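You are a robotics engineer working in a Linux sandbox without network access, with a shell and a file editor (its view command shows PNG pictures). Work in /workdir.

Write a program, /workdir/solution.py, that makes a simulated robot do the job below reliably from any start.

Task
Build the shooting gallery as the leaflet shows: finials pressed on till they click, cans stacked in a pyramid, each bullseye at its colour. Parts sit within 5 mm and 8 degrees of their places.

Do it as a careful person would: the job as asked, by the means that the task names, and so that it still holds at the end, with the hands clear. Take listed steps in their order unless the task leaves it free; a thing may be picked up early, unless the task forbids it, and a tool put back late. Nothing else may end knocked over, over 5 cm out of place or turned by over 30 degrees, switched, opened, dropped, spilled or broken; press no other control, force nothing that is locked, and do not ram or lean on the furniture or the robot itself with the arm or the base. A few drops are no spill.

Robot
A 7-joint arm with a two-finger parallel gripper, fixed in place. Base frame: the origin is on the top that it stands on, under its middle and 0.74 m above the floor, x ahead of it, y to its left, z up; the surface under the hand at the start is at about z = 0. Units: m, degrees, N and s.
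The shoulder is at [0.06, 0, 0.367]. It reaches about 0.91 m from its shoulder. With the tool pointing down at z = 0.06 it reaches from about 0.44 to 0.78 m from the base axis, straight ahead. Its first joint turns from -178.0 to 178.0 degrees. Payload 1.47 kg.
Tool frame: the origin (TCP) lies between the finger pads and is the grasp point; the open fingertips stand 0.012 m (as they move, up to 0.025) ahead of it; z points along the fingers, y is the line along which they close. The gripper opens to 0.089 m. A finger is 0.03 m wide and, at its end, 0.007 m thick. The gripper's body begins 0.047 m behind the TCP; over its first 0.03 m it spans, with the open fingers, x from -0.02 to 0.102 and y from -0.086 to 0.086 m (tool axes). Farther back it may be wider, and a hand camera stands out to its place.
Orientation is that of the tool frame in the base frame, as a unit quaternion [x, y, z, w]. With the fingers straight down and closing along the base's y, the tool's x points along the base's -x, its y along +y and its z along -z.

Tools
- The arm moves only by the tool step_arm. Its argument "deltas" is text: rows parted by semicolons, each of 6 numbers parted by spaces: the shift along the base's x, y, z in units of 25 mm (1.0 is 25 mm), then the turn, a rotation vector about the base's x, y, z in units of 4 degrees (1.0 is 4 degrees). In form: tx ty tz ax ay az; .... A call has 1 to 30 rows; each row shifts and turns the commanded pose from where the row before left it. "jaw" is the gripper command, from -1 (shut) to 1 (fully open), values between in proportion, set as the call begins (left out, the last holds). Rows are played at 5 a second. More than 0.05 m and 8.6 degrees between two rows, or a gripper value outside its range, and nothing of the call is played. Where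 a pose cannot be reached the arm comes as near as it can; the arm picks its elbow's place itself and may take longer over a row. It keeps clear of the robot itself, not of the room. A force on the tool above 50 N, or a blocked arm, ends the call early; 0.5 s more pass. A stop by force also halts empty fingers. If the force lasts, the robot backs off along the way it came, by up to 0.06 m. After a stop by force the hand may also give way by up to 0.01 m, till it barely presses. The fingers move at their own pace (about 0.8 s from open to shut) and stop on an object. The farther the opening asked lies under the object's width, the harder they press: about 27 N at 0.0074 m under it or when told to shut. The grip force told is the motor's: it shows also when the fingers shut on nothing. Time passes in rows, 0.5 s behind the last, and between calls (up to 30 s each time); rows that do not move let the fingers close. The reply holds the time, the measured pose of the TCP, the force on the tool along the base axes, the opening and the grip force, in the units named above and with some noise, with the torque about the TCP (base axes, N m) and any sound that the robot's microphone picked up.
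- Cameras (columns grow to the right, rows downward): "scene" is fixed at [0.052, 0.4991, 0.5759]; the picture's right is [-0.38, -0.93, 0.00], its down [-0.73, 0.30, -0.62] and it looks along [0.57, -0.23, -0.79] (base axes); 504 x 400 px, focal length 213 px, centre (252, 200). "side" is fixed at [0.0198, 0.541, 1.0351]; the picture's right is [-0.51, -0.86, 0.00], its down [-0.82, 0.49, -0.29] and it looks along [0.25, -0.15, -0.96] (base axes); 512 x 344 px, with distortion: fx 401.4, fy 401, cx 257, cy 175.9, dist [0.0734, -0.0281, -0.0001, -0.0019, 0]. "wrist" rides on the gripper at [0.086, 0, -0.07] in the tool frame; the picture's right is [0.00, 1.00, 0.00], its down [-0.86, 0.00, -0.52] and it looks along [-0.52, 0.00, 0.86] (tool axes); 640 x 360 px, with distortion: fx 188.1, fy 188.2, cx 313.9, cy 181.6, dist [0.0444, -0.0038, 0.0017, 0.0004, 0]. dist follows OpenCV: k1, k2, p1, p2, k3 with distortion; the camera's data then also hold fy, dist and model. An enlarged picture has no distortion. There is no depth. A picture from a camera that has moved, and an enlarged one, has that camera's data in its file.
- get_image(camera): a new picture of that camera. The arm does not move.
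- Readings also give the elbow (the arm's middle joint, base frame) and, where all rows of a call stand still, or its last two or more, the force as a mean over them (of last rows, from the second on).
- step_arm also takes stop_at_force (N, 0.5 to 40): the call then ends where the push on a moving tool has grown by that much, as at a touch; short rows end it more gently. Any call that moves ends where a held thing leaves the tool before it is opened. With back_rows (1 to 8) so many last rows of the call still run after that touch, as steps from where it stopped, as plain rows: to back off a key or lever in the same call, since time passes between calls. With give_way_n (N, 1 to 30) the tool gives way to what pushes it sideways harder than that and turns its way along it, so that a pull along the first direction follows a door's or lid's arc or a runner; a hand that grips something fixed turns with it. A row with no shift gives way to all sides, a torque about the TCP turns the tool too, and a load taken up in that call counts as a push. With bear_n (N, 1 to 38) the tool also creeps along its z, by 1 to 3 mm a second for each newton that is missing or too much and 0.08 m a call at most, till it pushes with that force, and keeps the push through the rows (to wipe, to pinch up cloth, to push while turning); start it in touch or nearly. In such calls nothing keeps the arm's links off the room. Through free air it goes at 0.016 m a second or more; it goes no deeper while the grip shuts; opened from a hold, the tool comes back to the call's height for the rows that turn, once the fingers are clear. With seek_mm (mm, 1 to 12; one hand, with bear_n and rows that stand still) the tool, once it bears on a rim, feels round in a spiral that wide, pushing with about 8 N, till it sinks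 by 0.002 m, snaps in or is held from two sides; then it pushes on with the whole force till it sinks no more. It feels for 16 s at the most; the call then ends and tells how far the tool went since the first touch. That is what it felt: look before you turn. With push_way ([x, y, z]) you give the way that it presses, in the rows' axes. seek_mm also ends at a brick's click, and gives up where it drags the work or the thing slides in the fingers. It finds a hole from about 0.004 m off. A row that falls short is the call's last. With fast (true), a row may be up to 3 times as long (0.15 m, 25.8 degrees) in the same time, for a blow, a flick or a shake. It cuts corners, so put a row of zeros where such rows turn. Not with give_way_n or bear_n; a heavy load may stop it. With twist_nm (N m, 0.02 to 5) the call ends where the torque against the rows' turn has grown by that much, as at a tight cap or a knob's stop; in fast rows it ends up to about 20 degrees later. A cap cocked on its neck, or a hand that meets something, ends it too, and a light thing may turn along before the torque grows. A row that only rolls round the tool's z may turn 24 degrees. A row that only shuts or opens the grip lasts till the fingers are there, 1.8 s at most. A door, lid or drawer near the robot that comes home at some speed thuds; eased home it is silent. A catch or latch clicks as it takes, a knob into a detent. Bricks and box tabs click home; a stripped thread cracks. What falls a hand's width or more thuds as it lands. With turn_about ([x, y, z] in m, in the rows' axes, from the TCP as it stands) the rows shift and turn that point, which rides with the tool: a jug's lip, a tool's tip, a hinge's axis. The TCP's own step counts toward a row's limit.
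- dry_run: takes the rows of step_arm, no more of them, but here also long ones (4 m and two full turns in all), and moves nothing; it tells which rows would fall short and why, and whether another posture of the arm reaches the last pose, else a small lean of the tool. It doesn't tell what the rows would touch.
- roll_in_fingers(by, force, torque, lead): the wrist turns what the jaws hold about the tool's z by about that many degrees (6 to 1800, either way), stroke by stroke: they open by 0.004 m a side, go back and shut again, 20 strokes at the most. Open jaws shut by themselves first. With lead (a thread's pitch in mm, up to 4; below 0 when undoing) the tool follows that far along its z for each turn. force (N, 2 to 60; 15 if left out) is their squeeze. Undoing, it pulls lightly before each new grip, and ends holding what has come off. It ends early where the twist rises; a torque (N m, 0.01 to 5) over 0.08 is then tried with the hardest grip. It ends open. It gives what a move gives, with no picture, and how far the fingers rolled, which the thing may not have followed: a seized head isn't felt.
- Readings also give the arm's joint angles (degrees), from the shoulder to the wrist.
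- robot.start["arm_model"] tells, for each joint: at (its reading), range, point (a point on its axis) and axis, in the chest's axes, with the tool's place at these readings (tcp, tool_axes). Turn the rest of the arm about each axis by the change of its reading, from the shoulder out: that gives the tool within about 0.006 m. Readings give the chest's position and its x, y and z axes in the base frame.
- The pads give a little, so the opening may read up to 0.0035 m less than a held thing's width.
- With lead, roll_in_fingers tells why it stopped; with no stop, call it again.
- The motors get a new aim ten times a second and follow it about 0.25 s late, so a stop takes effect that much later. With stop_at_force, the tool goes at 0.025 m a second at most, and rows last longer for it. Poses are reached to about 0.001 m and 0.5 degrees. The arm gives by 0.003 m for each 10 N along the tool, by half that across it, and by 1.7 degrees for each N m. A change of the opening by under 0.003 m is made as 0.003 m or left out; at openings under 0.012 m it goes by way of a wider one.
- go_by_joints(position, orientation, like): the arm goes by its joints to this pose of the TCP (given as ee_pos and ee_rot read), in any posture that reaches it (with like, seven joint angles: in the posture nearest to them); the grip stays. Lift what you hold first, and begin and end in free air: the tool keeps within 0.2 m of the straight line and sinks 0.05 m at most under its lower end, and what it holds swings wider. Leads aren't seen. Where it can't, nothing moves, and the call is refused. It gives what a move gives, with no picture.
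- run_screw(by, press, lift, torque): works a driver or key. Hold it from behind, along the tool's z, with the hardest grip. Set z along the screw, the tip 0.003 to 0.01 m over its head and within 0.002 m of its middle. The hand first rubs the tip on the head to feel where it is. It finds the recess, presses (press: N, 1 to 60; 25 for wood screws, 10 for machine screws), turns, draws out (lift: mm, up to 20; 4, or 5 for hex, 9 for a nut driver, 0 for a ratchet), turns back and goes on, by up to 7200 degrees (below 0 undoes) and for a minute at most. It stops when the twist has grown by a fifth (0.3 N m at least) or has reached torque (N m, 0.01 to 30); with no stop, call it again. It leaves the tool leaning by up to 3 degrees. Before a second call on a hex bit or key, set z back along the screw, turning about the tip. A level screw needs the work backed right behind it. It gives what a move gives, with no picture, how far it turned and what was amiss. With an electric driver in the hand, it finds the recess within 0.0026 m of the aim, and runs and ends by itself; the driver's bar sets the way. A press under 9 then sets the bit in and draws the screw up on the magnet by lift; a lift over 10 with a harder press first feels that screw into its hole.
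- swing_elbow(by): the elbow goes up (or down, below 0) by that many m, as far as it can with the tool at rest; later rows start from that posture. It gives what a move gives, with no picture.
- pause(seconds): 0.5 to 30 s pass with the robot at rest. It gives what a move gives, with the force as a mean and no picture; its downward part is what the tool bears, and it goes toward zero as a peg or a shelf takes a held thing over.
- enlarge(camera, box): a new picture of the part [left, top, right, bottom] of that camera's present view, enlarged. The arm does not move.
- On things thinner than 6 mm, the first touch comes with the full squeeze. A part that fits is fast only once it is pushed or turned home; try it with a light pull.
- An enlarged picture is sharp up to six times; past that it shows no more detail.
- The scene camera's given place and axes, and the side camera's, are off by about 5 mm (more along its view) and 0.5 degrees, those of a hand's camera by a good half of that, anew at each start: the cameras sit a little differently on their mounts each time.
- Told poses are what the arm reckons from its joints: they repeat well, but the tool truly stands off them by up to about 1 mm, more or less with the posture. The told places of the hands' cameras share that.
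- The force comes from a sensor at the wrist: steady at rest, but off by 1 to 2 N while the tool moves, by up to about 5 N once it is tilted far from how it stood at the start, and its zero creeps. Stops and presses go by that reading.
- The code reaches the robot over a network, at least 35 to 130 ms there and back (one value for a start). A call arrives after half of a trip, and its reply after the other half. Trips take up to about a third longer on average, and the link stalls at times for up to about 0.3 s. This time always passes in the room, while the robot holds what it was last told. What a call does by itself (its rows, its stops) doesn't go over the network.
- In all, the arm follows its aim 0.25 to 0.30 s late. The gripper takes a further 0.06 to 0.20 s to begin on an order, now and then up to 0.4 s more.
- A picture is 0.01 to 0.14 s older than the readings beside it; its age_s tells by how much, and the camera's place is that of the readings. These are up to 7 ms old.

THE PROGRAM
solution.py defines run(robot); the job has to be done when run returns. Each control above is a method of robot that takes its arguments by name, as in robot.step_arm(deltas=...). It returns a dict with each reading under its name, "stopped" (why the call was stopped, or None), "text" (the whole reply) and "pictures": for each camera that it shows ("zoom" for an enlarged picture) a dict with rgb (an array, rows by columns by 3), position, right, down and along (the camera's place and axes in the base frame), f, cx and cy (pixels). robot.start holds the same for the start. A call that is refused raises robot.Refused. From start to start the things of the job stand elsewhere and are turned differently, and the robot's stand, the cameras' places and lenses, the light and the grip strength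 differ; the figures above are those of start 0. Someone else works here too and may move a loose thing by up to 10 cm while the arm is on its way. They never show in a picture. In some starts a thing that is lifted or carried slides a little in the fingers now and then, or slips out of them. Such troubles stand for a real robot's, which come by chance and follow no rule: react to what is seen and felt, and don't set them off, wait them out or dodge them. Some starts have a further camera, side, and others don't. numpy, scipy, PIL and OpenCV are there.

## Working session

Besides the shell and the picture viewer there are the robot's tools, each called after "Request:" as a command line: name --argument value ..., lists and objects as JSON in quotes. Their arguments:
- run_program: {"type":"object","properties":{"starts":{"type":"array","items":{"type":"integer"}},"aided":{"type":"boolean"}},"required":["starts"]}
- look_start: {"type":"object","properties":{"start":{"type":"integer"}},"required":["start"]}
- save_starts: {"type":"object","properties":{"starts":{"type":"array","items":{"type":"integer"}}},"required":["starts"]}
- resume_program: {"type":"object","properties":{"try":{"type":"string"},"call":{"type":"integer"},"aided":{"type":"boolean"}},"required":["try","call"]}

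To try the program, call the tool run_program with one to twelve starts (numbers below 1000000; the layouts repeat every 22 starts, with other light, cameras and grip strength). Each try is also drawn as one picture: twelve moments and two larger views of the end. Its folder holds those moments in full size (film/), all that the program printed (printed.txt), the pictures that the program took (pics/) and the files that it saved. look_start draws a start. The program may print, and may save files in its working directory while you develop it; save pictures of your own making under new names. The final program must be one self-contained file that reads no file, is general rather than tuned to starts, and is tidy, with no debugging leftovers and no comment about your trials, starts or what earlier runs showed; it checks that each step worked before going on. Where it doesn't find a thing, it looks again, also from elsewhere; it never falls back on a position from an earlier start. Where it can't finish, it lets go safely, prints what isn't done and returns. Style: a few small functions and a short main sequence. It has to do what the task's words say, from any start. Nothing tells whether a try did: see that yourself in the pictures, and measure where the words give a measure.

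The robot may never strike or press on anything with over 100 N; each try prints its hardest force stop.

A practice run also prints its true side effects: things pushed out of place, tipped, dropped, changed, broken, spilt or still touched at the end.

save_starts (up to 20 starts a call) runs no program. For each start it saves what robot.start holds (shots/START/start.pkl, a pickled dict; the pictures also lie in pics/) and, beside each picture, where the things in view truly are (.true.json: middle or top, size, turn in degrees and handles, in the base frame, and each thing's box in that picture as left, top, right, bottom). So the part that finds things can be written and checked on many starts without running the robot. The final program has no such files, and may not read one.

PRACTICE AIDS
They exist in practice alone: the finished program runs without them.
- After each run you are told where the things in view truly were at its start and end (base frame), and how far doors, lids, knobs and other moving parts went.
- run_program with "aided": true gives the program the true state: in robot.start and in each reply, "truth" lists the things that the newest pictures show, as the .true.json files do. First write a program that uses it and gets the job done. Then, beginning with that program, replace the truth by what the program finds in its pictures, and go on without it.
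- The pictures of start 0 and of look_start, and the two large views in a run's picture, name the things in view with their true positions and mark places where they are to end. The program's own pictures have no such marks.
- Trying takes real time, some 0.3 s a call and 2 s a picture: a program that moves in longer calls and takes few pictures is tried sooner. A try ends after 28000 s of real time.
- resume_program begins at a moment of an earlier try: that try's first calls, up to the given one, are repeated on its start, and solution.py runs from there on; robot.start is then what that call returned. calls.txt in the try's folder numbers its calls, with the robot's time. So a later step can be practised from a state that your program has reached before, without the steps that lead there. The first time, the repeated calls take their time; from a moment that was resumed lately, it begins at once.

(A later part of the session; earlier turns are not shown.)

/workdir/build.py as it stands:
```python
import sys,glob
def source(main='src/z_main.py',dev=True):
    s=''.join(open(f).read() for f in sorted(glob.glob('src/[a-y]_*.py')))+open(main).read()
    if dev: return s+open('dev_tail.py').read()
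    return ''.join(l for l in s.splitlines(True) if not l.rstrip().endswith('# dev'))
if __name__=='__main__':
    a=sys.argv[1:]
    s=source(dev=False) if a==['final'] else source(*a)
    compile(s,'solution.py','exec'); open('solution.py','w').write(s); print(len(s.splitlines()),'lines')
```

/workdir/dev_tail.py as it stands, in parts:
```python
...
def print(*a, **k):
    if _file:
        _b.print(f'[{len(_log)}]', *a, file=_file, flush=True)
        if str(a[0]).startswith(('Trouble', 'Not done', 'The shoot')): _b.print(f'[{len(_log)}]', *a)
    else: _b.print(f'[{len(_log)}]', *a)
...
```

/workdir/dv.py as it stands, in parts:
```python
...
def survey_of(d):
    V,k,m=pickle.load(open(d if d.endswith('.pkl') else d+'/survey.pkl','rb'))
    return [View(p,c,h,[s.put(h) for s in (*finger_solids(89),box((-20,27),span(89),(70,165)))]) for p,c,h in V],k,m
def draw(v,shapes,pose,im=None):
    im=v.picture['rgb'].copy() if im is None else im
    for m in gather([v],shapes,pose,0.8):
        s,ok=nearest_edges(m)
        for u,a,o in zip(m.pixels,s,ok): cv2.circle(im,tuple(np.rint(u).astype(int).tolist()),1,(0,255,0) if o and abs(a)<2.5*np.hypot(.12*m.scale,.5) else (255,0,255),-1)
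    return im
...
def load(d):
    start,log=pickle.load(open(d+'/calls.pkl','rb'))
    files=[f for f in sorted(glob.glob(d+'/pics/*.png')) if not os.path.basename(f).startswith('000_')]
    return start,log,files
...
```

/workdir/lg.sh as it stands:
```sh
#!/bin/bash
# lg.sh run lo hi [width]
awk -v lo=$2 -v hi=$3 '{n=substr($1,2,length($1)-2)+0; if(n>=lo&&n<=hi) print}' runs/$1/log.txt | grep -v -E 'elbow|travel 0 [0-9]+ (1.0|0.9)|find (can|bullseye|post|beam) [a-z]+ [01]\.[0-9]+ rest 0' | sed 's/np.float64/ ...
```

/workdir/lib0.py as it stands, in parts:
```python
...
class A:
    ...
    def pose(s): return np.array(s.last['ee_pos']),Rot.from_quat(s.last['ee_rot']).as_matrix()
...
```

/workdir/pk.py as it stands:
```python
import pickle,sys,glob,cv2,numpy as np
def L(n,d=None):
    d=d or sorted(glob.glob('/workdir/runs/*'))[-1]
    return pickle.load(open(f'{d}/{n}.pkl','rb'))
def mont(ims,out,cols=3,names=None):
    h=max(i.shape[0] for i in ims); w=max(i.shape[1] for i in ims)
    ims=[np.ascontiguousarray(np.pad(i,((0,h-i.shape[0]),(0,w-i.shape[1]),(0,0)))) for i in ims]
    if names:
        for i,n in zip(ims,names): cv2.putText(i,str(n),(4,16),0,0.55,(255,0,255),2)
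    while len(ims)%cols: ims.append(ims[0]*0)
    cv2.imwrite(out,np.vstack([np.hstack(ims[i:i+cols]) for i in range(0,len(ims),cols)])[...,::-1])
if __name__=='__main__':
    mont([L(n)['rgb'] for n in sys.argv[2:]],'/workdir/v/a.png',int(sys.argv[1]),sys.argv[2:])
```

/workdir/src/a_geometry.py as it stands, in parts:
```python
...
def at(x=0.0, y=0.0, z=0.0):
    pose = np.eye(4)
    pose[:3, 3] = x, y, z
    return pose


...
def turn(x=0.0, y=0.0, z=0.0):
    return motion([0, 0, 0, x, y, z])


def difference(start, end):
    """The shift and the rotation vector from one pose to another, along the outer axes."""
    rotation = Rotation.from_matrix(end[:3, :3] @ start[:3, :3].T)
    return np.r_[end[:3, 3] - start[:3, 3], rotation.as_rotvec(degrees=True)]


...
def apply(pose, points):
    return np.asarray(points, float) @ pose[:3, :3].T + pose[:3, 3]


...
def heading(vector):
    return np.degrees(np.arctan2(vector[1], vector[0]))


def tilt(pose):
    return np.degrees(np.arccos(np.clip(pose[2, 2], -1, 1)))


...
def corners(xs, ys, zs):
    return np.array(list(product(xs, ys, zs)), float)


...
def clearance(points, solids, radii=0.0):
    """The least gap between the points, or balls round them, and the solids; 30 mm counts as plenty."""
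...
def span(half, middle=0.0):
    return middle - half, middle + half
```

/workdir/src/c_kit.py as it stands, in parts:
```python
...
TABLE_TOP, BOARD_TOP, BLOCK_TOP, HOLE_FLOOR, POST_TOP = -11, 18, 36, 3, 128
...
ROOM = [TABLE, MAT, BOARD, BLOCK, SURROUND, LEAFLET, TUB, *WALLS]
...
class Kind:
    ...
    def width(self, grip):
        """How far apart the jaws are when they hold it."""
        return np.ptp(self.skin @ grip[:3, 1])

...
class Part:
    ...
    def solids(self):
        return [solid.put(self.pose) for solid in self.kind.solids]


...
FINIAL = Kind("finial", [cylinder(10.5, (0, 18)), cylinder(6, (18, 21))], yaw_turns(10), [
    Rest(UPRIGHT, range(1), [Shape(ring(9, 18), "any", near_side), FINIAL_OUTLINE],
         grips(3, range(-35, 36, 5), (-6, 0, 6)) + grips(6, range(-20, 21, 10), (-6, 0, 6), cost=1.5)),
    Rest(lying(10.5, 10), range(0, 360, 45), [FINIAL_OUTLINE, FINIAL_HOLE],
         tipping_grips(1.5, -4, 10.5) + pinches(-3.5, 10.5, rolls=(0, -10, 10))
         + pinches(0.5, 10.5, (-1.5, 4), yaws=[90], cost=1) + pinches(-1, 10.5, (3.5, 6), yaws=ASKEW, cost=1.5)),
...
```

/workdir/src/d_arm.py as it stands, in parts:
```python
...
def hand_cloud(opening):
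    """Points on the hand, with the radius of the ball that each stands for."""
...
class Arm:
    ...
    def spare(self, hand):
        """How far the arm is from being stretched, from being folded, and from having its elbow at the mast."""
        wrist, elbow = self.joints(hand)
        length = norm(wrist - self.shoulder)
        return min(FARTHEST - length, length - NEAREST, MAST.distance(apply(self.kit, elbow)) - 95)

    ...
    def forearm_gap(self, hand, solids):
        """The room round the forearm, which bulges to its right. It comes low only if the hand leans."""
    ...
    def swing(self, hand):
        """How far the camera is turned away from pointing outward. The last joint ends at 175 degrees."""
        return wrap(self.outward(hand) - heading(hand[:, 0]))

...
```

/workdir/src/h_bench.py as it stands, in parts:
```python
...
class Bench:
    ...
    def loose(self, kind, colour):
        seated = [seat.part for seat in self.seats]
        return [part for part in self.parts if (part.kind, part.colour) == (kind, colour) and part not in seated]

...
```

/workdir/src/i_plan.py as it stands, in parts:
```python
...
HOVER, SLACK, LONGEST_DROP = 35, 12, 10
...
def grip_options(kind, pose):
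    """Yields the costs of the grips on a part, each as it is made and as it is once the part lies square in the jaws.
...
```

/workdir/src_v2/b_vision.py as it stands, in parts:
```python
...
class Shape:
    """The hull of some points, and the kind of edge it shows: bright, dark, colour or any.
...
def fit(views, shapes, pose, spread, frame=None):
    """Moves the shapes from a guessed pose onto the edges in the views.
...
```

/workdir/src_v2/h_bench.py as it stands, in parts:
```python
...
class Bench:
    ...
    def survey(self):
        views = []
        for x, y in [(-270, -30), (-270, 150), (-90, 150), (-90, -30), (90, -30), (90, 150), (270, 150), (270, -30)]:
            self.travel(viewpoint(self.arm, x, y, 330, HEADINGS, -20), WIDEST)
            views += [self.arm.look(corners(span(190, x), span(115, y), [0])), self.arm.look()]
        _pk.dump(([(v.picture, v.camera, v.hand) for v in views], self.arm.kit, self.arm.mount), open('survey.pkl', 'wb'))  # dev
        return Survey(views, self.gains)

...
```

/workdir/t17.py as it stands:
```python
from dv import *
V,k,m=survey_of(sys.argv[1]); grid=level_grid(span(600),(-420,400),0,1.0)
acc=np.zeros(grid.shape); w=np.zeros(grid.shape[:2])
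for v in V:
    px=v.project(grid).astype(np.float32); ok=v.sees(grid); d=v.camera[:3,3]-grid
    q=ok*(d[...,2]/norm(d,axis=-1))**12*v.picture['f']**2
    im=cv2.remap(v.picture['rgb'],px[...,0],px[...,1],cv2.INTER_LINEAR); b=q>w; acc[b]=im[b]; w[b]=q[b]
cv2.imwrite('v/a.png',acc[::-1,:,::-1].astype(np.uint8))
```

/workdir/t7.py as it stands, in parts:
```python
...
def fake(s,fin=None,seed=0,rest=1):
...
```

View /workdir/v/a.png

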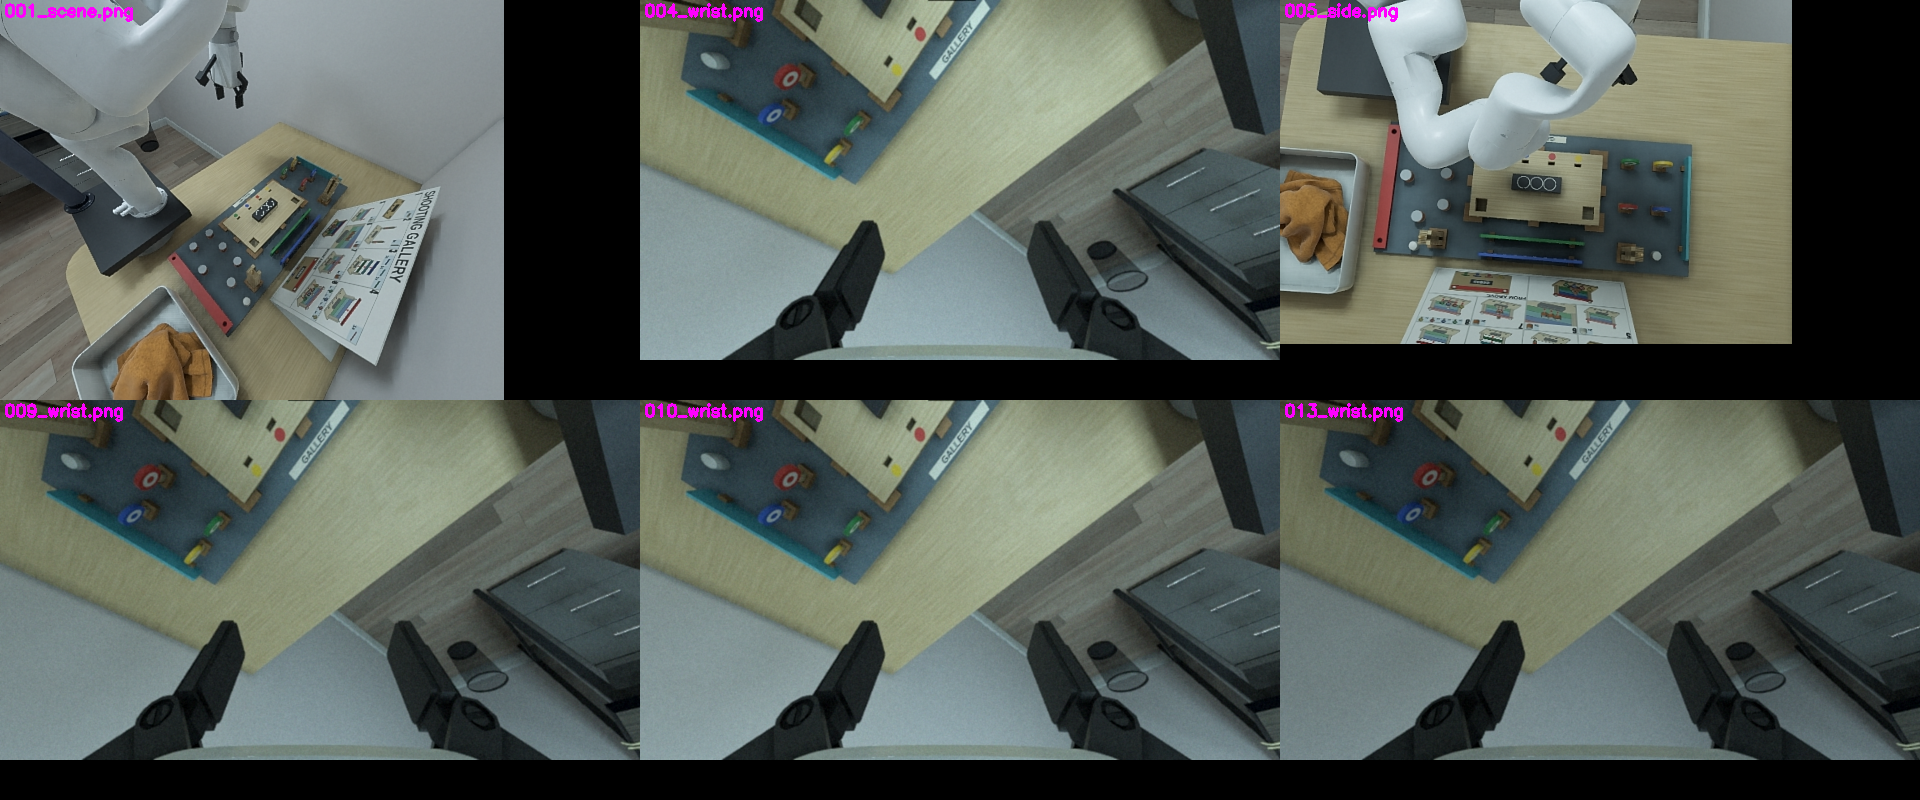

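```bash
cd /workdir; python3 - <<'E'
import pickle,glob,numpy as np
for d in sorted(glob.glob('shots/*'),key=lambda d:int(d.split('/')[1])):
    s=pickle.load(open(d+'/start.pkl','rb')); print(d,np.round(s['joint angles']),np.round(s['ee_pos'],2),np.round(s['ee_rot'],2))
for d in sorted(glob.glob('runs/02[01]_*')):
    s,log=pickle.load(open(d+'/calls.pkl','rb')); print(d[5:],np.round(s['joint angles']),np.round(s['ee_pos'],2),np.round(s['ee_rot'],2),'->',np.round(log[1][2]['joint angles']))
s,log=pickle.load(open('runs/021_start36/calls.pkl','rb')); print(log[1][1], log[1][2]['text']); print(s['arm_model'])
E
```

```text
shots/0 [  17.    4.   17.  116.   -1.   60. -146.] [0.46 0.26 0.3 ] [0. 1. 0. 0.]
shots/1 [-19.   5.  -5. 120.   1.  55. 155.] [ 0.5  -0.2   0.27] [-0.  1.  0.  0.]
shots/2 [-50. -22.   4. 140.   2.  61. 134.] [ 0.31 -0.25  0.32] [ 0.  1. -0.  0.]
shots/3 [-98. -54.  75. 132.  53.  77. 129.] [ 0.46 -0.07  0.27] [-0.  1. -0.  0.]
shots/4 [  86.  -45.  -60.  129.  -39.   80. -137.] [0.44 0.06 0.35] [-0.  1.  0.  0.]
shots/5 [  60.  -13.    7.  137.    2.   56. -114.] [0.21 0.36 0.29] [0. 1. 0. 0.]
shots/6 [ 65.  50. -92. 118.  53.  74. 132.] [ 0.53 -0.09  0.26] [-0.  1.  0.  0.]
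shots/7 [-79. -14.   4. 137.   1.  58. 105.] [ 0.16 -0.37  0.3 ] [0. 1. 0. 0.]
shots/8 [  40.    6.    7.  119.   -1.   54. -132.] [0.39 0.35 0.27] [0. 1. 0. 0.]
shots/9 [  60.   -9.    6.  126.    1.   63. -115.] [0.23 0.38 0.33] [0. 1. 0. 0.]
shots/10 [-105.  -48.   65.  123.   43.   84.  125.] [ 0.44 -0.13  0.35] [0. 1. 0. 0.]
shots/11 [  70.  -37.  -43.  134.  -25.   76. -140.] [0.39 0.1  0.36] [-0.  1. -0.  0.]
shots/12 [  49.   -1.    7.  120.    0.   61. -124.] [0.32 0.39 0.32] [0. 1. 0. 0.]
shots/13 [-74.  -1.   0. 128.   0.  53. 106.] [ 0.18 -0.43  0.27] [0. 1. 0. 0.]
shots/14 [-68.  10.  -5. 117.   1.  53. 107.] [ 0.21 -0.47  0.26] [0. 1. 0. 0.]
shots/15 [-41.   1.  -2. 126.   0.  53. 137.] [ 0.39 -0.31  0.27] [0. 1. 0. 0.]
shots/16 [  46.   -5.    6.  118.    1.   67. -128.] [0.33 0.35 0.36] [0. 1. 0. 0.]
shots/17 [  83.   59. -109.  129.   55.   84.  131.] [ 0.46 -0.04  0.29] [0. 1. 0. 0.]
shots/18 [-46.  -8.   3. 133.   1.  55. 137.] [ 0.36 -0.28  0.29] [0. 1. 0. 0.]
shots/19 [-57.   5.  -2. 114.   0.  61. 121.] [ 0.31 -0.42  0.31] [0. 1. 0. 0.]
020_start22 [  75.    3.    6.  121.   -0.   56. -100.] [0.14 0.46 0.28] [-0.  1.  0.  0.] -> [ 62.  -1.  -1. 122.   0.  59.  -0.]
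020_start23 [-50. -24.   7. 134.   3.  69. 135.] [ 0.32 -0.24  0.36] [0. 1. 0. 0.] -> [-27.  -9.  -6. 131.  -1.  59.   1.]
020_start24 [-88.   5.  -1. 107.   0.  68.  91.] [ 0.07 -0.5   0.35] [0. 1. 0. 0.] -> [-59. -18.  10. 139.   4.  60.  -3.]
020_start25 [-50.   3.  -0. 110.   0.  67. 130.] [ 0.37 -0.38  0.35] [ 0.  1.  0. -0.] -> [-41.  -3.   2. 124.   0.  59.   0.]
020_start26 [-51.  -2.   1. 124.   0.  57. 130.] [ 0.35 -0.35  0.3 ] [0. 1. 0. 0.] -> [-40.  -2.   2. 123.  -0.  59.   0.]
020_start27 [-95. -52.  69. 127.  48.  81. 134.] [ 0.46 -0.05  0.32] [0. 1. 0. 0.] -> [-49. -32.  43. 142.  23.  64. -20.]
020_start28 [-96. -21.   6. 133.   2.  68.  88.] [ 0.06 -0.37  0.36] [-0.  1.  0.  0.] -> [-57.  -3.  16. 124.   1.  59.  -1.]
020_start29 [-107.  -51.   72.  130.   50.   77.  122.] [ 0.44 -0.13  0.29] [-0.  1.  0.  0.] -> [-139.  -11.  103.  117.   12.   61.   -9.]
021_start30 [-40.  -2.   3. 127.   0.  54. 142.] [ 0.41 -0.27  0.28] [0. 1. 0. 0.] -> [ -5.  -6.  15. 127.   2.  59.  -1.]
021_start31 [-97. -53.  75. 132.  53.  75. 131.] [ 0.46 -0.06  0.27] [0. 1. 0. 0.] -> [-54. -27.  51. 136.  24.  64. -20.]
021_start32 [-84.   1.  -1. 128.   0.  51.  95.] [ 0.1  -0.45  0.26] [ 0.  1. -0.  0.] -> [-54. -10.   9. 132.   2.  58.  -1.]
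021_start33 [ 94.  -5.   7. 121.   1.  64. -79.] [-0.03  0.43  0.34] [0. 1. 0. 0.] -> [ 66.   0.  -6. 120.   0.  60.  -0.]
021_start34 [  86.  -37.  -69.  131.  -37.   69. -143.] [0.46 0.05 0.3 ] [0. 1. 0. 0.] -> [ 42. -25. -36. 140. -16.  62.  14.]
021_start35 [-76.  -7.   4. 132.   1.  56. 107.] [ 0.19 -0.4   0.29] [0. 1. 0. 0.] -> [-54.  -5.   6. 126.   0.  59.  -0.]
021_start36 [ -95.   51.  111.  129.  -47.   80. -143.] [ 0.46 -0.01  0.31] [ 0.  1.  0. -0.] -> [ -72.  115.  137.  127.  -83.  141. -176.]
021_start37 [-38.   1.  -3. 123.   0.  56. 139.] [ 0.41 -0.3   0.28] [0. 1. 0. 0.] -> [-28. -12.  -7. 133.  -2.  58.   2.]
{'deltas': '-0.2092 -0.6344 -0.0107 -0.0015 -0.0017 1.8925;-0.2093 -0.6344 -0.0107 -0.0012 -0.0019 1.8925;-0.2093 -0.6344 -0.0107 -0.0010 -0.0020 1.8925;-0.2094 -0.6344 -0.0107 -0.0007 -0.0021 1.8925;-0.2094 -0.6345 -0.0107 -0.0004 -0.0022 1.8925;-0.2095 -0.6345 -0.0107 -0.0001 -0.0022 1.8925;-0.2095 -0.6345 -0.0107 0.0002 -0.0022 1.8925;-0.2095 -0.6346 -0.0107 0.0005 -0.0022 1.8925;-0.2095 -0.6346 -0.0107 0.0007 -0.0021 1.8925;-0.2096 -0.6347 -0.0107 0.0010 -0.0020 1.8925;-0.2096 -0.6347 -0.0107 0.0013 -0.0019 1.8925;-0.2095 -0.6348 -0.0107 0.0015 -0.0017 1.8925;-0.2095 -0.6348 -0.0107 0.0017 -0.0015 1.8925;-0.2095 -0.6349 -0.0107 0.0019 -0.0012 1.8925;-0.2095 -0.6349 -0.0107 0.0020 -0.0010 1.8925;-0.2094 -0.6349 -0.0107 0.0021 -0.0007 1.8925;-0.2094 -0.6349 -0.0107 0.0022 -0.0004 1.8925;-0.2094 -0.6349 -0.0107 0.0023 -0.0001 1.8925;0.0000 0.0000 0.0000 0.0000 0.0000 0.0000', 'jaw': 1} t: 2.5
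ee_pos: [0.4292, -0.0991, 0.3081]
ee_rot: [-0.372, 0.928, 0.005, 0.004]
wrist_force: [0.0, 0.0, 0.0]
torque: [-0.01, 0.01, -0.01]
opening: 0.0888
finger_force: 0.1
joint angles: [-72.1, 114.6, 137.2, 127.1, -82.9, 140.8, -175.9]
elbow: [0.181, -0.258, 0.2799]
out of reach, approached as far as the arm can: row 6 (row 6: joint 7 at its end (1 is at the shoulder); short by 0.004 m and 2.0 degrees)
joints allow a turn about the tool's z of: [360.0, 0.0]
chest position: [-0.0001, 0.0001, 0.3669]
chest axes: [[1.0, -0.0001, 0.0], [0.0001, 1.0, 0.0], [0.0, 0.0, 1.0]]
{'at': [-95.3, 50.62, 111.22, 128.97, -46.93, 79.54, -142.73], 'range': [[-175.0, 175.0], [-116.0, 118.0], [-175.0, 175.0], [-3.0, 181.0], [-175.0, 175.0], [-95.0, 178.0], [-175.0, 175.0]], 'point': [[0.06, 0.0, 0.0], [0.06, 0.0, 0.0], [0.0391, -0.2255, 0.1859], [0.0889, -0.218, 0.2006], [0.3991, -0.0537, 0.1903], [0.3991, -0.0537, 0.1903], [0.4595, -0.0075, 0.0934]], 'axis': [[0.0, 0.0, 1.0], [0.9957, -0.0923, 0.0], [-0.0714, -0.7696, 0.6345], [-0.3058, 0.6223, 0.7205], [0.7831, 0.5949, -0.1815], [-0.6045, 0.7966, 0.0031], [-0.0018, 0.0025, -1.0]], 'slides': [False, False, False, False, False, False, False], 'tcp': [0.4592, -0.0071, -0.0564], 'tool_axes': [[-1.0, 0.0015, 0.0018], [0.0015, 1.0, 0.0025], [-0.0018, 0.0025, -1.0]]}
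```

```bash
cd /workdir; ./lg.sh 021_start33 40 305 | grep -E "finial|Trouble|!"; echo; ./lg.sh 021_start30 215 235;  echo; ./lg.sh 021_start30 236 715 | grep -v -E "find (can|bull)|inspect" | cut -c1-190
```

```text
[50] find finial white 1.00 rest 1 [-294. 239. -11. 0. -0. -80.] 1:1.00 1:0.70 1:0.66 rivals 2
[50] find finial white 0.94 rest 0 [258. 99. 1. -0. 0. -0.] 1:0.65 1:0.63 1:0.62 rivals 3
[227] plan finial white rest 0 cost 1.0 grip [ -5.2 -3. 7. 19.6 5.3 -148.9] pick [253. 102. 8.] yaw 150 tilt 15 roll 0 196 seat
[233] sight finial [-0.38 0.09 0.18 -0. 0. 0. ] 0.99 [0.56 0.54 0.53] 0
[255] ! step_arm {'heard': 'snap'}
[263] sight finial [-0.35 -0.19 0.37 -0.28 -0.23 -0. ] 0.76 [] 0
[263] RESULT finial white [-0.24 -0.06 0.36 -0.28 -0.23 -0. ]
[263] Trouble with the white finial: there is no way to grip it
[302] find finial white 1.00 rest 1 [-294. 239. -11. 0. -0. -79.] 1:1.00 1:0.70 2:0.67 rivals 2
[302] Trouble with the white finial: there is no way to grip it

[218] lined up [-0.22 -0.04 0.01 -0.35 0.51 0.03]
[219] lowered [ 0.14 0.58 10. 0.26 -0.11 -0.01] [-0.3, -0.4, 0.4] [0.1, -0.15, 0.0] 5.9 True
[222] in hand [ 0.02 -0.13 -1.3 0. -0.04 -0.14] [0.82, 0.8, 0.81]
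[226] lined up [-0.53 0.75 0.44 -0.27 0.07 -0.12]
[227] lowered [0.21 0.37 8.43 0.28 0.11 0.47] [-0.2, -0.2, 0.3] [0.0, 0.01, 0.01] 5.9 True
[231] Trouble with the blue slat: it does not go in

[272] find slat blue 0.84 rest 0 [ 7. 162. -0. 0. 0. 0.] rivals 0
[272] find finial white 0.89 rest 1 [-276. 188. -11. 0. -0. 93.] 1:0.89 1:0.72 1:0.60 rivals 2
[272] find finial white 0.94 rest 1 [226. 189. -11. 0. 0. 94.] 1:0.94 1:0.73 1:0.64 rivals 3
[272] plan slat blue rest 0 cost 0.7 grip [-20. 0. 5.5 0. 0. 180. ] pick [-13. 162. 5.] yaw -180 tilt 0 roll 0 167 seat
[278] sight slat [ 1.02 0.57 -0.07 -0. 0. 0.02] 0.97 [] 0
[285] closed 5.9 [-0.27 0.9 -0.56] [-1.3, 1.7, -0.6] [0.07, 0.05, 0.05] 26.7
[286] lifted 5.9 [0.0, 0.3, -0.9] [-0.04, -0.02, 0.02]
[290] in hand [-0.14 -0.05 0.1 0.01 -0.03 0.03] [0.9, 0.89, 0.88]
[294] lined up [-0.51 0.24 0.16 -0.11 0.27 -0.14]
[295] lowered [ 0.02 0.01 -0.22 0.37 -0.05 0.27] [-0.3, -0.1, 0.4] [-0.06, 0.03, 0.01] 5.9 True
[302] sight slat [-0. 0.24 0.54 1.98 -0.29 -0.1 ] 0.99 [] 0
[302] RESULT slat blue [-0. 0.24 0.54 1.98 -0.29 -0.1 ]
[302] plan beam red rest 0 cost 4.2 grip [ 80. -0. 5. -15.7 0. 179.3] pick [335. -56. 7.] yaw 89 tilt 10 roll -3 22 seat
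[309] sight beam [-0.2 1.42 -0.12 -0. 0. 0.09] 0.76 [] 0
[313] closed 27.9 [-0.42 -0.06 0.06] [-0.1, 0.1, -0.4] [-0.14, -0.1, 0.03] 28.1
[314] lifted 27.9 [0.2, -0.1, -1.5] [0.06, 0.07, 0.02]
[318] in hand [ 0.02 -0.01 -1.01 -0.04 0.03 -0.05] [0.78, 0.83, 0.83]
[322] lined up [-0.23 -0.51 0.31 0.06 0.06 -0.03]
[323] lowered [-0.71 1.13 0.97 0.43 0.03 -0.1 ] [0.1, 0.1, -0.2] [-0.13, 0.1, 0.02] 27.9 True
[330] sight beam [ 0.05 0.53 0.06 0.11 -0.18 -0.12] 0.95 [] 0
[330] RESULT beam red [ 0.05 0.53 0.06 0.11 -0.18 -0.12]
[330] plan finial white rest 1 cost 3.4 grip [ -1.7 0. 19.4 -0. -130. -0. ] pick [-277. 197. 1.] yaw 93 tilt 40 roll 0 20 [-120. -185. -0.5]
[339] sight finial [-0.12 0.7 0.2 0. -0. 0.42] 1.0 [0.58 0.49] 1
[346] closed 20.5 [0.34 0.07 0.25] [-0.1, 0.5, -0.4] [-0.09, -0.05, -0.01] 27.4
[347] lifted 20.5 [0.0, 0.2, -0.7] [-0.07, -0.05, -0.01]
[352] in hand [-0.09 -0.27 -4.58 4.7 -0.02 0.01] [0.79, 0.93, 0.88]
[356] lined up [ 0.23 0.43 -0.07 0.07 -0.34 -0.39]
[357] lowered [-0.28 -1.09 -3.63 -0.32 0.13 0.08] [-0.3, 0.3, -0.1] [-0.08, -0.01, -0.01] 20.5 True
[359] plan finial white rest 1 cost 3.8 grip [ -0.2 1.2 8.2 51.8 -43.5 89.7] pick [-120. -177. -2.] yaw 90 tilt 30 roll 0 191 [-280. -175. -11.]
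[366] sight finial [-0.36 -1.26 0.19 -0. -0. 0.39] 0.9 [] 1
[370] closed 20.5 [ 0.18 -0.05 -0.29] [0.1, -0.1, -0.7] [0.04, 0.03, 0.02] 28.2
[371] lifted 20.5 [0.4, -0.1, -0.7] [0.04, 0.07, 0.04]
[378] in hand [-0.15 0.03 0.1 0.01 0.07 0.01] [0.88, 0.88, 0.89]
[381] lined up [-0.02 -0.29 -0.07 0.18 -0.1 -0.15]
[382] lowered [-0.44 -0.57 -1.47 0.18 -0.1 -0.15] [0.0, 0.4, 0.2] [-0.05, -0.07, 0.0] 20.5 True
[384] plan finial white rest 0 cost 0.9 grip [ -5.2 3. 5.7 -13.1 3.5 149.5] pick [-283. -180. -5.] yaw -120 tilt 10 roll 0 54 seat
[392] sight finial [ 0.15 -1.68 0.18 -0. 0. 0. ] 0.95 [] 0
[399] closed 20.5 [ 0.17 -0.18 -0.67] [-0.1, 0.2, -0.7] [-0.05, -0.03, 0.01] 28.0
[400] lifted 20.5 [-0.3, 0.2, -0.9] [-0.06, -0.06, 0.02]
[401] ! step_arm {'stopped': 'stopped in row 11: the held thing left the tool; the commanded pose is', 'heard': 'thud'}
[401] Trouble with the white finial: the arm was stopped in row 11: the held thing left the tool
[441] find finial white 0.90 rest 1 [226. 189. -11. -0. 0. 95.] 1:0.90 1:0.64 1:0.64 rivals 3
[475] find finial white 0.93 rest 1 [226. 189. -11. 0. 0. 95.] 1:0.93 1:0.65 0:0.56 rivals 1
[475] find finial white 0.96 rest 2 [-261. -177. -11. 0. 0. 10.] 2:0.94 2:0.94 2:0.94 rivals 4
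[475] plan finial white rest 2 cost 2.5 grip [ -0.1 0. 14.2 -163.1 -0. 76.1] pick [-259. -176. -3.] yaw -170 tilt 20 roll 0 172 [ -50. -175. -0.5]
[479] sight finial [-0.52 0.27 0.04 0. -0. -0.41] 0.99 [0.77 0.57 0.5 0.45] 2
[486] closed 20.9 [ 0.21 -0.88 -0.35] [-0.5, 0.3, -0.6] [-0.03, -0.1, -0.01] 27.8
[487] lifted 20.9 [-0.5, 0.2, -1.0] [0.01, -0.1, -0.01]
[492] in hand [-0.14 -0.11 0.05 -0.01 -3.17 0.11] [0.65, 0.75, 0.78]
[496] lined up [ 0.45 0.16 0.25 0.15 -0.03 -0.31]
[497] lowered [-0.54 -0.69 -1.15 0.15 -0.03 -0.31] [-0.2, 0.1, -0.6] [-0.05, 0.02, 0.03] 20.9 True
[499] plan finial white rest 1 cost 5.2 grip [ -1.9 0.3 4. -65.3 5.7 157.7] pick [ -46. -175. 1.] yaw 180 tilt 45 roll 0 105 [ -40. -175. -11.]
[504] sight finial [-2.52 -2.81 0.36 0. -0. -0.05] 0.93 [] 1
[508] closed 20.9 [-0.26 0.32 -0.07] [-0.5, 0.5, -0.3] [-0.04, -0.09, -0.05] 27.5
[509] lifted 20.9 [-0.7, 0.4, -0.6] [-0.01, -0.13, -0.07]
[512] in hand [ 2.12 -0.27 0.03 -0.88 -4. 0. ] [0.74, 0.82, 0.82]
[513] lined up [ 0.07 0.15 -0.14 -0.33 -0.12 -0.05]
[514] lowered [-0.17 0.42 -2.46 0.32 0.12 -0.01] [-0.2, 0.2, 0.0] [-0.05, -0.01, 0.06] 20.9 True
[516] plan finial white rest 0 cost 0.8 grip [ -5.2 3. 7. -19.6 5.3 148.9] pick [ -46. -174. -4.] yaw 170 tilt 15 roll 0 204 seat
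[520] sight finial [-2.44 0.1 0.3 0. 0. 0. ] 0.99 [] 0
[527] closed 20.9 [0.15 0.23 0.1 ] [-0.2, -0.2, -0.6] [-0.02, 0.0, 0.02] 27.1
[528] lifted 20.9 [-0.3, 0.2, -0.9] [-0.06, -0.02, 0.02]
[531] in hand [ 0.09 -0.1 0.43 0. -0.06 -0. ] [0.82, 0.81, 0.84]
[531] site [ 0.1 0.51 -0.02] 1.0
[535] lined up [-0.87 0.37 0.13 0.09 0.5 0.33]
[536] lowered [-1.18 -0.07 1.65 -0.07 -0.09 0.35] [-0.7, 0.2, 0.0] [-0.04, -0.04, 0.02] 20.9 True
[542] pressed 16 [-3.89 2.55 1.41 0.17 0.59 -0.01] [-1.9, 0.2, 13.2] 0.0 
[543] ! step_arm {'heard': 'snap'}
[543] pressed 24 [-4.62 3.03 0.11 0.61 0.98 -0.01] [-2.8, 0.2, 30.3] 0.0 snap
[549] sight finial [ 0.29 0.06 0.29 -0.43 -0.2 -0. ] 1.0 [] 0
[549] RESULT finial white [ 0.39 0.57 0.27 -0.43 -0.2 -0. ]
[549] plan finial white rest 1 cost 6.7 grip [ -3.9 0. 18.9 -0. -140. -0. ] pick [225. 198. 4.] yaw 95 tilt 50 roll 0 147 [-120. -185. -0.5]
[558] sight finial [-0.07 0.59 0.08 0. 0. -0.06] 0.99 [0.39] 1
[565] closed 20.5 [ 0.76 0.14 -0.88] [-0.4, 0.0, -0.5] [-0.04, -0.08, 0.05] 27.9
[566] lifted 20.5 [-0.6, 0.4, -0.7] [-0.09, -0.11, 0.03]
[575] ! step_arm {'stopped': 'stopped in row 7: the held thing left the tool; the commanded pose is ', 'heard': 'thud'}
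[575] Trouble with the white finial: the arm was stopped in row 7: the held thing left the tool
[576] ! step_arm {'heard': 'thud, thud'}
[712] Trouble with the white finial: none was found
```

```bash
cd /workdir; python3 t17.py runs/021_start33
```

```text
(no output)
```

View /workdir/v/a.png

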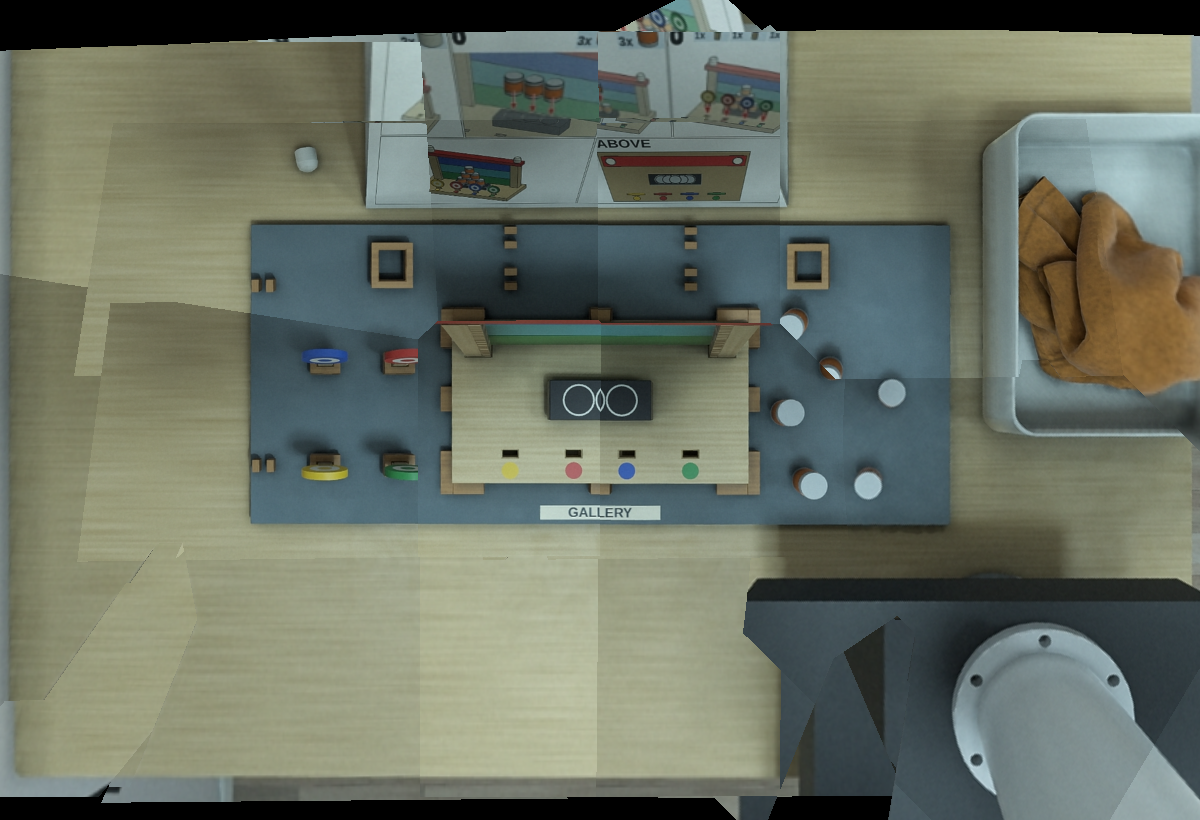

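```bash
cd /workdir; grep -H "find finial" runs/*_start11/log.txt runs/*_start4/log.txt runs/*_start26/log.txt | cut -c1-130 | awk -F: '!s[$1]++ || s[$1]<3'; ls -d runs/*_start11; ./lg.sh 020_start26 50 175 | grep -E "finial|Trouble|!|RESULT|travel"; cat t16.py; cat t7.py
```

```text
runs/009_start4/log.txt:[32] find finial white 0.84(255,169,0;0) 0.57(-347,240,-3;0) 0.39(-14,-106,0;0) 0.38(271,106,0;0) 0.36(21,
runs/011_start4/log.txt:[32] find finial white 0.83(255,169,0;0) 0.55(-347,239,-3;0) 0.32(44,-109,0;0) 0.32(-14,-106,0;0)
runs/013_start4/log.txt:[40] find finial white 0.86 rest 0 [255. 169.   0.   0.  -0.  -0.] 1:0.59 2:0.56 1:0.55 rivals 2
runs/013_start4/log.txt:[40] find finial white 0.92 rest 1 [-346.  239.   -3.   -0.    0.  -76.] 1:0.92 1:0.75 1:0.75 rivals 3
runs/014_start4/log.txt:[40] find finial white 1.00 rest 1 [-348.  240.  -11.    0.    0.  -75.] 1:1.00 1:0.70 1:0.70 rivals 1
runs/014_start4/log.txt:[40] find finial white 0.85 rest 0 [255. 169.  -0.   0.   0.   0.] 1:0.61 1:0.59 1:0.56 rivals 2
runs/015_start4/log.txt:[54] find finial white 1.00 rest 1 [-348.  239.  -11.   -0.   -0.  -75.] 1:1.00 1:0.74 1:0.74 rivals 1
runs/015_start4/log.txt:[54] find finial white 0.91 rest 0 [255. 169.  -0.   0.   0.   0.] 1:0.70 1:0.60 1:0.59 rivals 2
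runs/018_start4/log.txt:[54] find finial white 1.00 rest 1 [-348.  239.  -11.    0.   -0.  -75.] 1:1.00 1:0.83 2:0.68 rivals 2
runs/018_start4/log.txt:[54] find finial white 0.85 rest 0 [255. 169.  -0.   0.   0.   0.] 1:0.62 1:0.60 1:0.59 rivals 4
runs/020_start26/log.txt:[52] find finial white 1.00 rest 1 [-348.  239.  -11.    0.    0.  -75.] 1:1.00 1:0.71 2:0.68 rivals 3
runs/020_start26/log.txt:[52] find finial white 0.84 rest 0 [255. 169.  -1.   0.  -0.   0.] 1:0.65 1:0.64 1:0.60 rivals 4
runs/008_start11
[52] find finial white 1.00 rest 1 [-348. 239. -11. 0. 0. -75.] 1:1.00 1:0.71 2:0.68 rivals 3
[52] find finial white 0.84 rest 0 [255. 169. -1. 0. -0. 0.] 1:0.65 1:0.64 1:0.60 rivals 4
[80] RESULT post wood [-0.4 0.26 -0.07 0.22 0.11 -0.28]
[80] plan finial white rest 1 cost 6.2 grip [ -1.1 -4.5 3.7 65.6 -51.2 -140.6] pick [-354. 244. 1.] yaw 145 tilt 40 roll 0 5 [-212.93 -167.93 -0.5 ]
[86] sight finial [ 0.16 0.29 0.28 -0. -0. 0.17] 0.95 [0.47 0.47 0.35] 1
[137] RESULT post wood [-0.15 -0.06 -0.63 0.19 0.05 0.2 ]
[164] RESULT slat green [-0.01 0.2 0.54 2.28 0.03 0.08]
from t7 import *
for s,fin,rest in [(4,[(-348,239,-75)],1),(13,[(-348,213,23)],2),(5,[(305,238,-9)],1),(9,[(-263,236,-157)],1),(8,[(-276,189,94)],1)]:
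  for n in (0,1,6):
    b=fake(s,fin,rest=rest); part=b.parts[-1]
    for seat in b.seats[:n]:
        seat.part=min(b.loose(seat.kind,seat.colour),key=lambda p:norm(p.pose[:3,3]-seat.pose[:3,3])); seat.part.pose=seat.pose
    t=time.time(); pl=None
    with suppress(NoRoom): pl=fetch_plan(b,part)
    pass; print('start',s,'built',n,'spare',round(b.arm.spare(at(*part.pose[:3,3]))),end=' ')
    if not pl: print('none %.1f'%(time.time()-t)); continue
    rt=go(b,above(pl.pick,pl.part),pl.width+SLACK); b.arm.hand=at(z=18)@pl.pick
    rt+=go(b,at(z=30)@pl.seat.pose@pl.grip,pl.width,(pl.part,inv(pl.grip)))
    print('w%.0f'%pl.width,'fore %.0f'%b.arm.forearm_gap(pl.pick,b.solids(part)),'bend %.0f %.0f'%(b.arm.bend(pl.pick),b.arm.bend(pl.seat.pose@pl.grip)),'to',FINIAL.rests.index(FINIAL.rest(pl.seat.pose)),end=' '); show(b,pl,b.seats[6],t,rt)
from dv import *
import dv
from geo import startinfo
dv.white_balance=lambda v:None; dv.dot_colours=lambda v,g:("yellow","red","blue","green")
import builtins
LOG=[]
dv.print=lambda *a:LOG.append(a)
print=builtins.print
class FA(Arm):
    hand=None; opening=88
def fake(s,fin=None,seed=0,rest=1):
    d,R,o=startinfo(s); arm=FA(type('R',(),{'start':d})); arm.kit=at(o[0]*1000,o[1]*1000,11); arm.kit[:3,:3]=R; arm.hand=arm.within_reach(FRONT,25)
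    b=Bench(arm,None); T=[t for f in glob.glob(f'shots/{s}/pics/*scene*.true.json') for t in json.load(open(f))['things']]
    for t in T:
        n=t['name'].split(); kind={'post':POST,'slat':SLAT,'beam':BEAM,'bullseye':BULLSEYE,'can':CAN}[n[-1]]
        P=inv(arm.kit)@at(t['centre'][0]*1000,t['centre'][1]*1000,11)@turn(z=t['yaw']); b.parts.append(Part(kind,'wood' if kind is POST else 'red' if kind is BEAM else 'orange' if kind is CAN else n[0],P)); b.holders+=[o.put(P) for o in kind.holder]
    r=np.random.default_rng(s+100*seed)
    b.parts+=[Part(FINIAL,'white',at(*p[:2],float(ground(np.array([*p[:2],0.]))))@turn(z=p[2] if len(p)>2 else r.uniform(0,360))@FINIAL.rests[rest].pose) for p in fin or [(-345,240),(227,189)]]
    return b
def go(b,end,opening,load=None):
    b.arm.opening=min(opening,b.arm.opening) if not load else opening
    try: b.route(end,load); out='' if LOG[-1][1]==0 and LOG[-1][3]>0.9 else ' route(%s,%s,%s,%s)'%LOG[-1][1:5]
    except Trouble: out=' NOROUTE(%s)'%LOG[-1][4]
    b.arm.hand=end; b.arm.opening=opening; return out
def show(b,pl,seat,t,rt):
    part=pl.part; so=b.solids(part)[4:]; w=pl.width; h=pl.seat.pose@pl.grip
    g=lambda h,o:round(clearance(apply(h,hand_cloud(round(o))[0]),so,hand_cloud(round(o))[1]),1)
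    if QUIET and not rt and pl.cost<7: return
    print(seat.kind.name,seat.colour,'r',part.kind.rests.index(part.kind.rest(part.pose)),'c%.1f'%pl.cost,'| pick',pl.pick[:3,3].round(),'yaw',round(heading(pl.pick[:,0])),'tilt',round(tilt(pl.pick)),'st',round(b.arm.spare(pl.pick)),'gap',g(pl.pick,w+SLACK),'| place',('seat' if pl.seat is seat else pl.seat.pose[:3,3].round()),'yaw',round(heading(h[:,0])),'tilt',round(tilt(h)),'gap',g(h,release_opening(w)),'%.1fs'%(time.time()-t),rt)
QUIET=False
def sim(b,seats=None):
    for seat in seats or b.seats:
      for _ in range(5):
        t=time.time()
        try: pl=make_plan(b,seat)
        except Trouble as e: print(seat.kind.name,seat.colour,'TROUBLE',e,[p.pose[:3,3].round() for p in b.loose(seat.kind,seat.colour)],'%.1fs'%(time.time()-t)); break
        rt=go(b,above(pl.pick,pl.part),pl.width+SLACK); b.arm.hand=at(z=18)@pl.pick
        rt+=go(b,at(z=pl.seat.depth+30)@pl.seat.pose@pl.grip,pl.width,(pl.part,inv(pl.grip)))
        show(b,pl,seat,t,rt); pl.part.pose=pl.seat.pose; b.arm.hand=above(pl.seat.pose@pl.grip,pl.part); b.arm.opening=release_opening(pl.width)
        if pl.seat is seat:
            seat.part=pl.part; rt=go(b,b.arm.within_reach(FRONT,25),88); rt and print('  front',rt); break
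def prebuild(b,n):
    for seat in b.seats[:n]:
        seat.part=b.loose(seat.kind,seat.colour)[0]; seat.part.pose=seat.pose
if __name__=='__main__':
  QUIET='-q' in sys.argv
  for s in map(int,[a for a in sys.argv[1:] if a!='-q']):
    b=fake(s); print('start',s,b.arm.shoulder); sim(b)
```

```bash
cd /workdir; cat > t19.py <<'E'
from t7 import *
s=11
for n in (0,1,2,3,4):
    b=fake(s,[(-294,239,-80)],rest=1); part=b.parts[-1]
    for seat in b.seats[:n]:
        seat.part=min(b.loose(seat.kind,seat.colour),key=lambda p:norm(p.pose[:3,3]-seat.pose[:3,3])); seat.part.pose=seat.pose
    so=b.solids(part)[4:]; out=[]
    for cost,askew,grip in grip_options(FINIAL,part.pose):
        w=FINIAL.width(grip); h=part.pose@askew
        sp=min(b.arm.spare(at(z=r)@h) for r in (0,60))
        if sp<-15 or abs(b.arm.swing(h))>158: continue
        P,R=hand_cloud(round(w+SLACK))
        g=[clearance(apply(h,P),ROOM[:4],R),b.arm.forearm_gap(h,so),min(clearance(apply(h,P)+[0,0,r],so,R) for r in (0,12,25,45,70,110))]
        out.append((min(g),sp,round(cost,1),round(tilt(h)),round(heading(h[:,0])),round(b.arm.swing(h)),np.round(g,1),round(w)))
    print('built',n,len(out))
    for o in sorted(out,key=lambda o:-min(o[0],o[1]+0.0))[:4]: print('  ',o)
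E
python3 t19.py | sed 's/np.float64//g'
```

```text
built 0 243
   ((-12.033969834467626), (-8.295783970137336), 4.2, 61, 83, 75, array([ -3.3,  17. , -12. ]), 21)
   ((-12.137378115888708), (-11.245730606416828), 3.0, 30, 140, 7, array([ -1.6,  30. , -12.1]), 28)
   ((-12.38119470713508), (-9.08382537895568), 3.8, 61, 83, 75, array([ -8.4,  16.4, -12.4]), 21)
   ((-12.539404369029675), (-9.504741827103999), 3.5, 30, 140, 7, array([  0.5,  30. , -12.5]), 28)
built 1 243
   ((-0.7849514528109864), (1.4884229976075858), 4.0, 40, 140, 7, array([ 3.7,  1.9, -0.8]), 28)
   ((-2.015961144076215), (3.5863807352617414), 4.5, 40, 140, 7, array([ 5.6,  1.5, -2. ]), 28)
   ((-3.7190718969783063), (4.134128977771638), 3.7, 40, 140, 7, array([ 0.5, -1.1, -3.7]), 28)
   ((-3.8716314655017747), (6.240789908373813), 4.2, 40, 140, 7, array([ 2.4, -0.8, -3.9]), 28)
built 2 243
   ((-0.7849514528109864), (1.4884229976075858), 4.0, 40, 140, 7, array([ 3.7,  1.9, -0.8]), 28)
   ((-2.015961144076215), (3.5863807352617414), 4.5, 40, 140, 7, array([ 5.6,  1.5, -2. ]), 28)
   ((-3.7190718969783063), (4.134128977771638), 3.7, 40, 140, 7, array([ 0.5, -1.1, -3.7]), 28)
   ((-3.8716314655017747), (6.240789908373813), 4.2, 40, 140, 7, array([ 2.4, -0.8, -3.9]), 28)
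built 3 243
   ((-0.7849514528109864), (1.4884229976075858), 4.0, 40, 140, 7, array([ 3.7,  1.9, -0.8]), 28)
   ((-2.015961144076215), (3.5863807352617414), 4.5, 40, 140, 7, array([ 5.6,  1.5, -2. ]), 28)
   ((-3.7190718969783063), (4.134128977771638), 3.7, 40, 140, 7, array([ 0.5, -1.1, -3.7]), 28)
   ((-3.8716314655017747), (6.240789908373813), 4.2, 40, 140, 7, array([ 2.4, -0.8, -3.9]), 28)
built 4 243
   ((-0.7849514528109864), (1.4884229976075858), 4.0, 40, 140, 7, array([ 3.7,  1.9, -0.8]), 28)
   ((-2.015961144076215), (3.5863807352617414), 4.5, 40, 140, 7, array([ 5.6,  1.5, -2. ]), 28)
   ((-3.7190718969783063), (4.134128977771638), 3.7, 40, 140, 7, array([ 0.5, -1.1, -3.7]), 28)
   ((-3.8716314655017747), (6.240789908373813), 4.2, 40, 140, 7, array([ 2.4, -0.8, -3.9]), 28)
```

```bash
cd /workdir; cat > t.py <<'E'
from dv import *
P=at(0,197,TABLE_TOP)@turn(x=-27.3)
SH=[Shape(apply(P,corners(span(211),[0],[0,311])),'any')]
ims=[]
ds=sorted(glob.glob('runs/02[01]_*'))+['runs/018_start14','runs/018_start16','runs/018_start19']+glob.glob('runs/01[3-7]_start1[78]')
for d in ds:
    if not os.path.exists(d+'/survey.pkl'): continue
    V,k,m=survey_of(d); W=[v for v in V[:16] if v.picture['f']<200]
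    t=time.time(); pose,q=fit(W,SH,np.eye(4),[25,6,0,0,0,1.5],at(0,197,0))
    print(d,int(d.split('start')[1])%22,difference(at(0,197,0),pose@at(0,197,0)).round(1),round(q,2),'%.1f'%(time.time()-t))
    if d.endswith(('33','37')): ims+=[draw(v,SH,pose) for v in W[1:4]]
mont(ims,'v/a.png',3)
E
python3 t.py
```

```text
runs/020_start22 0 [ 0.3  1.2  0.  -0.   0.  -0. ] 0.63 0.1
runs/020_start23 1 [-18.7   3.7  -0.   -0.   -0.    0.1] 0.91 0.1
runs/020_start24 2 [-0.2  1.5  0.  -0.   0.  -0. ] 0.73 0.1
runs/020_start25 3 [-0.4  1.2 -0.  -0.   0.  -0. ] 0.71 0.1
runs/020_start26 4 [-0.2  1.3  0.  -0.   0.  -0. ] 0.74 0.1
runs/020_start27 5 [-6.5  2.  -0.   0.   0.   0.9] 0.8 0.1
runs/020_start28 6 [ 2.5  0.1 -0.   0.  -0.  -0.5] 0.82 0.1
runs/020_start29 7 [ 0.   1.4 -0.  -0.  -0.  -0. ] 0.88 0.1
runs/021_start30 8 [-0.4  1.   0.  -0.   0.   0. ] 0.88 0.1
runs/021_start31 9 [-0.1  1.6 -0.  -0.  -0.  -0. ] 0.84 0.1
runs/021_start32 10 [ 4.2  4.7 -0.  -0.   0.  -0.1] 0.65 0.1
runs/021_start33 11 [-24.2  -2.2   0.   -0.    0.    0.3] 0.54 0.1
runs/021_start34 12 [ 0.2  1.6 -0.  -0.  -0.  -0.1] 0.79 0.1
runs/021_start35 13 [-10.4  -0.9   0.    0.    0.    1.2] 0.63 0.1
runs/021_start37 15 [37.4  3.4 -0.   0.  -0.  -0.5] 0.65 0.1
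runs/018_start14 14 [-0.3  1.6  0.   0.   0.  -0. ] 0.61 0.1
runs/018_start16 16 [-12.3  -1.4   0.    0.    0.    1.2] 0.78 0.1
runs/018_start19 19 [-0.3  1.4  0.  -0.   0.   0. ] 0.78 0.1
```

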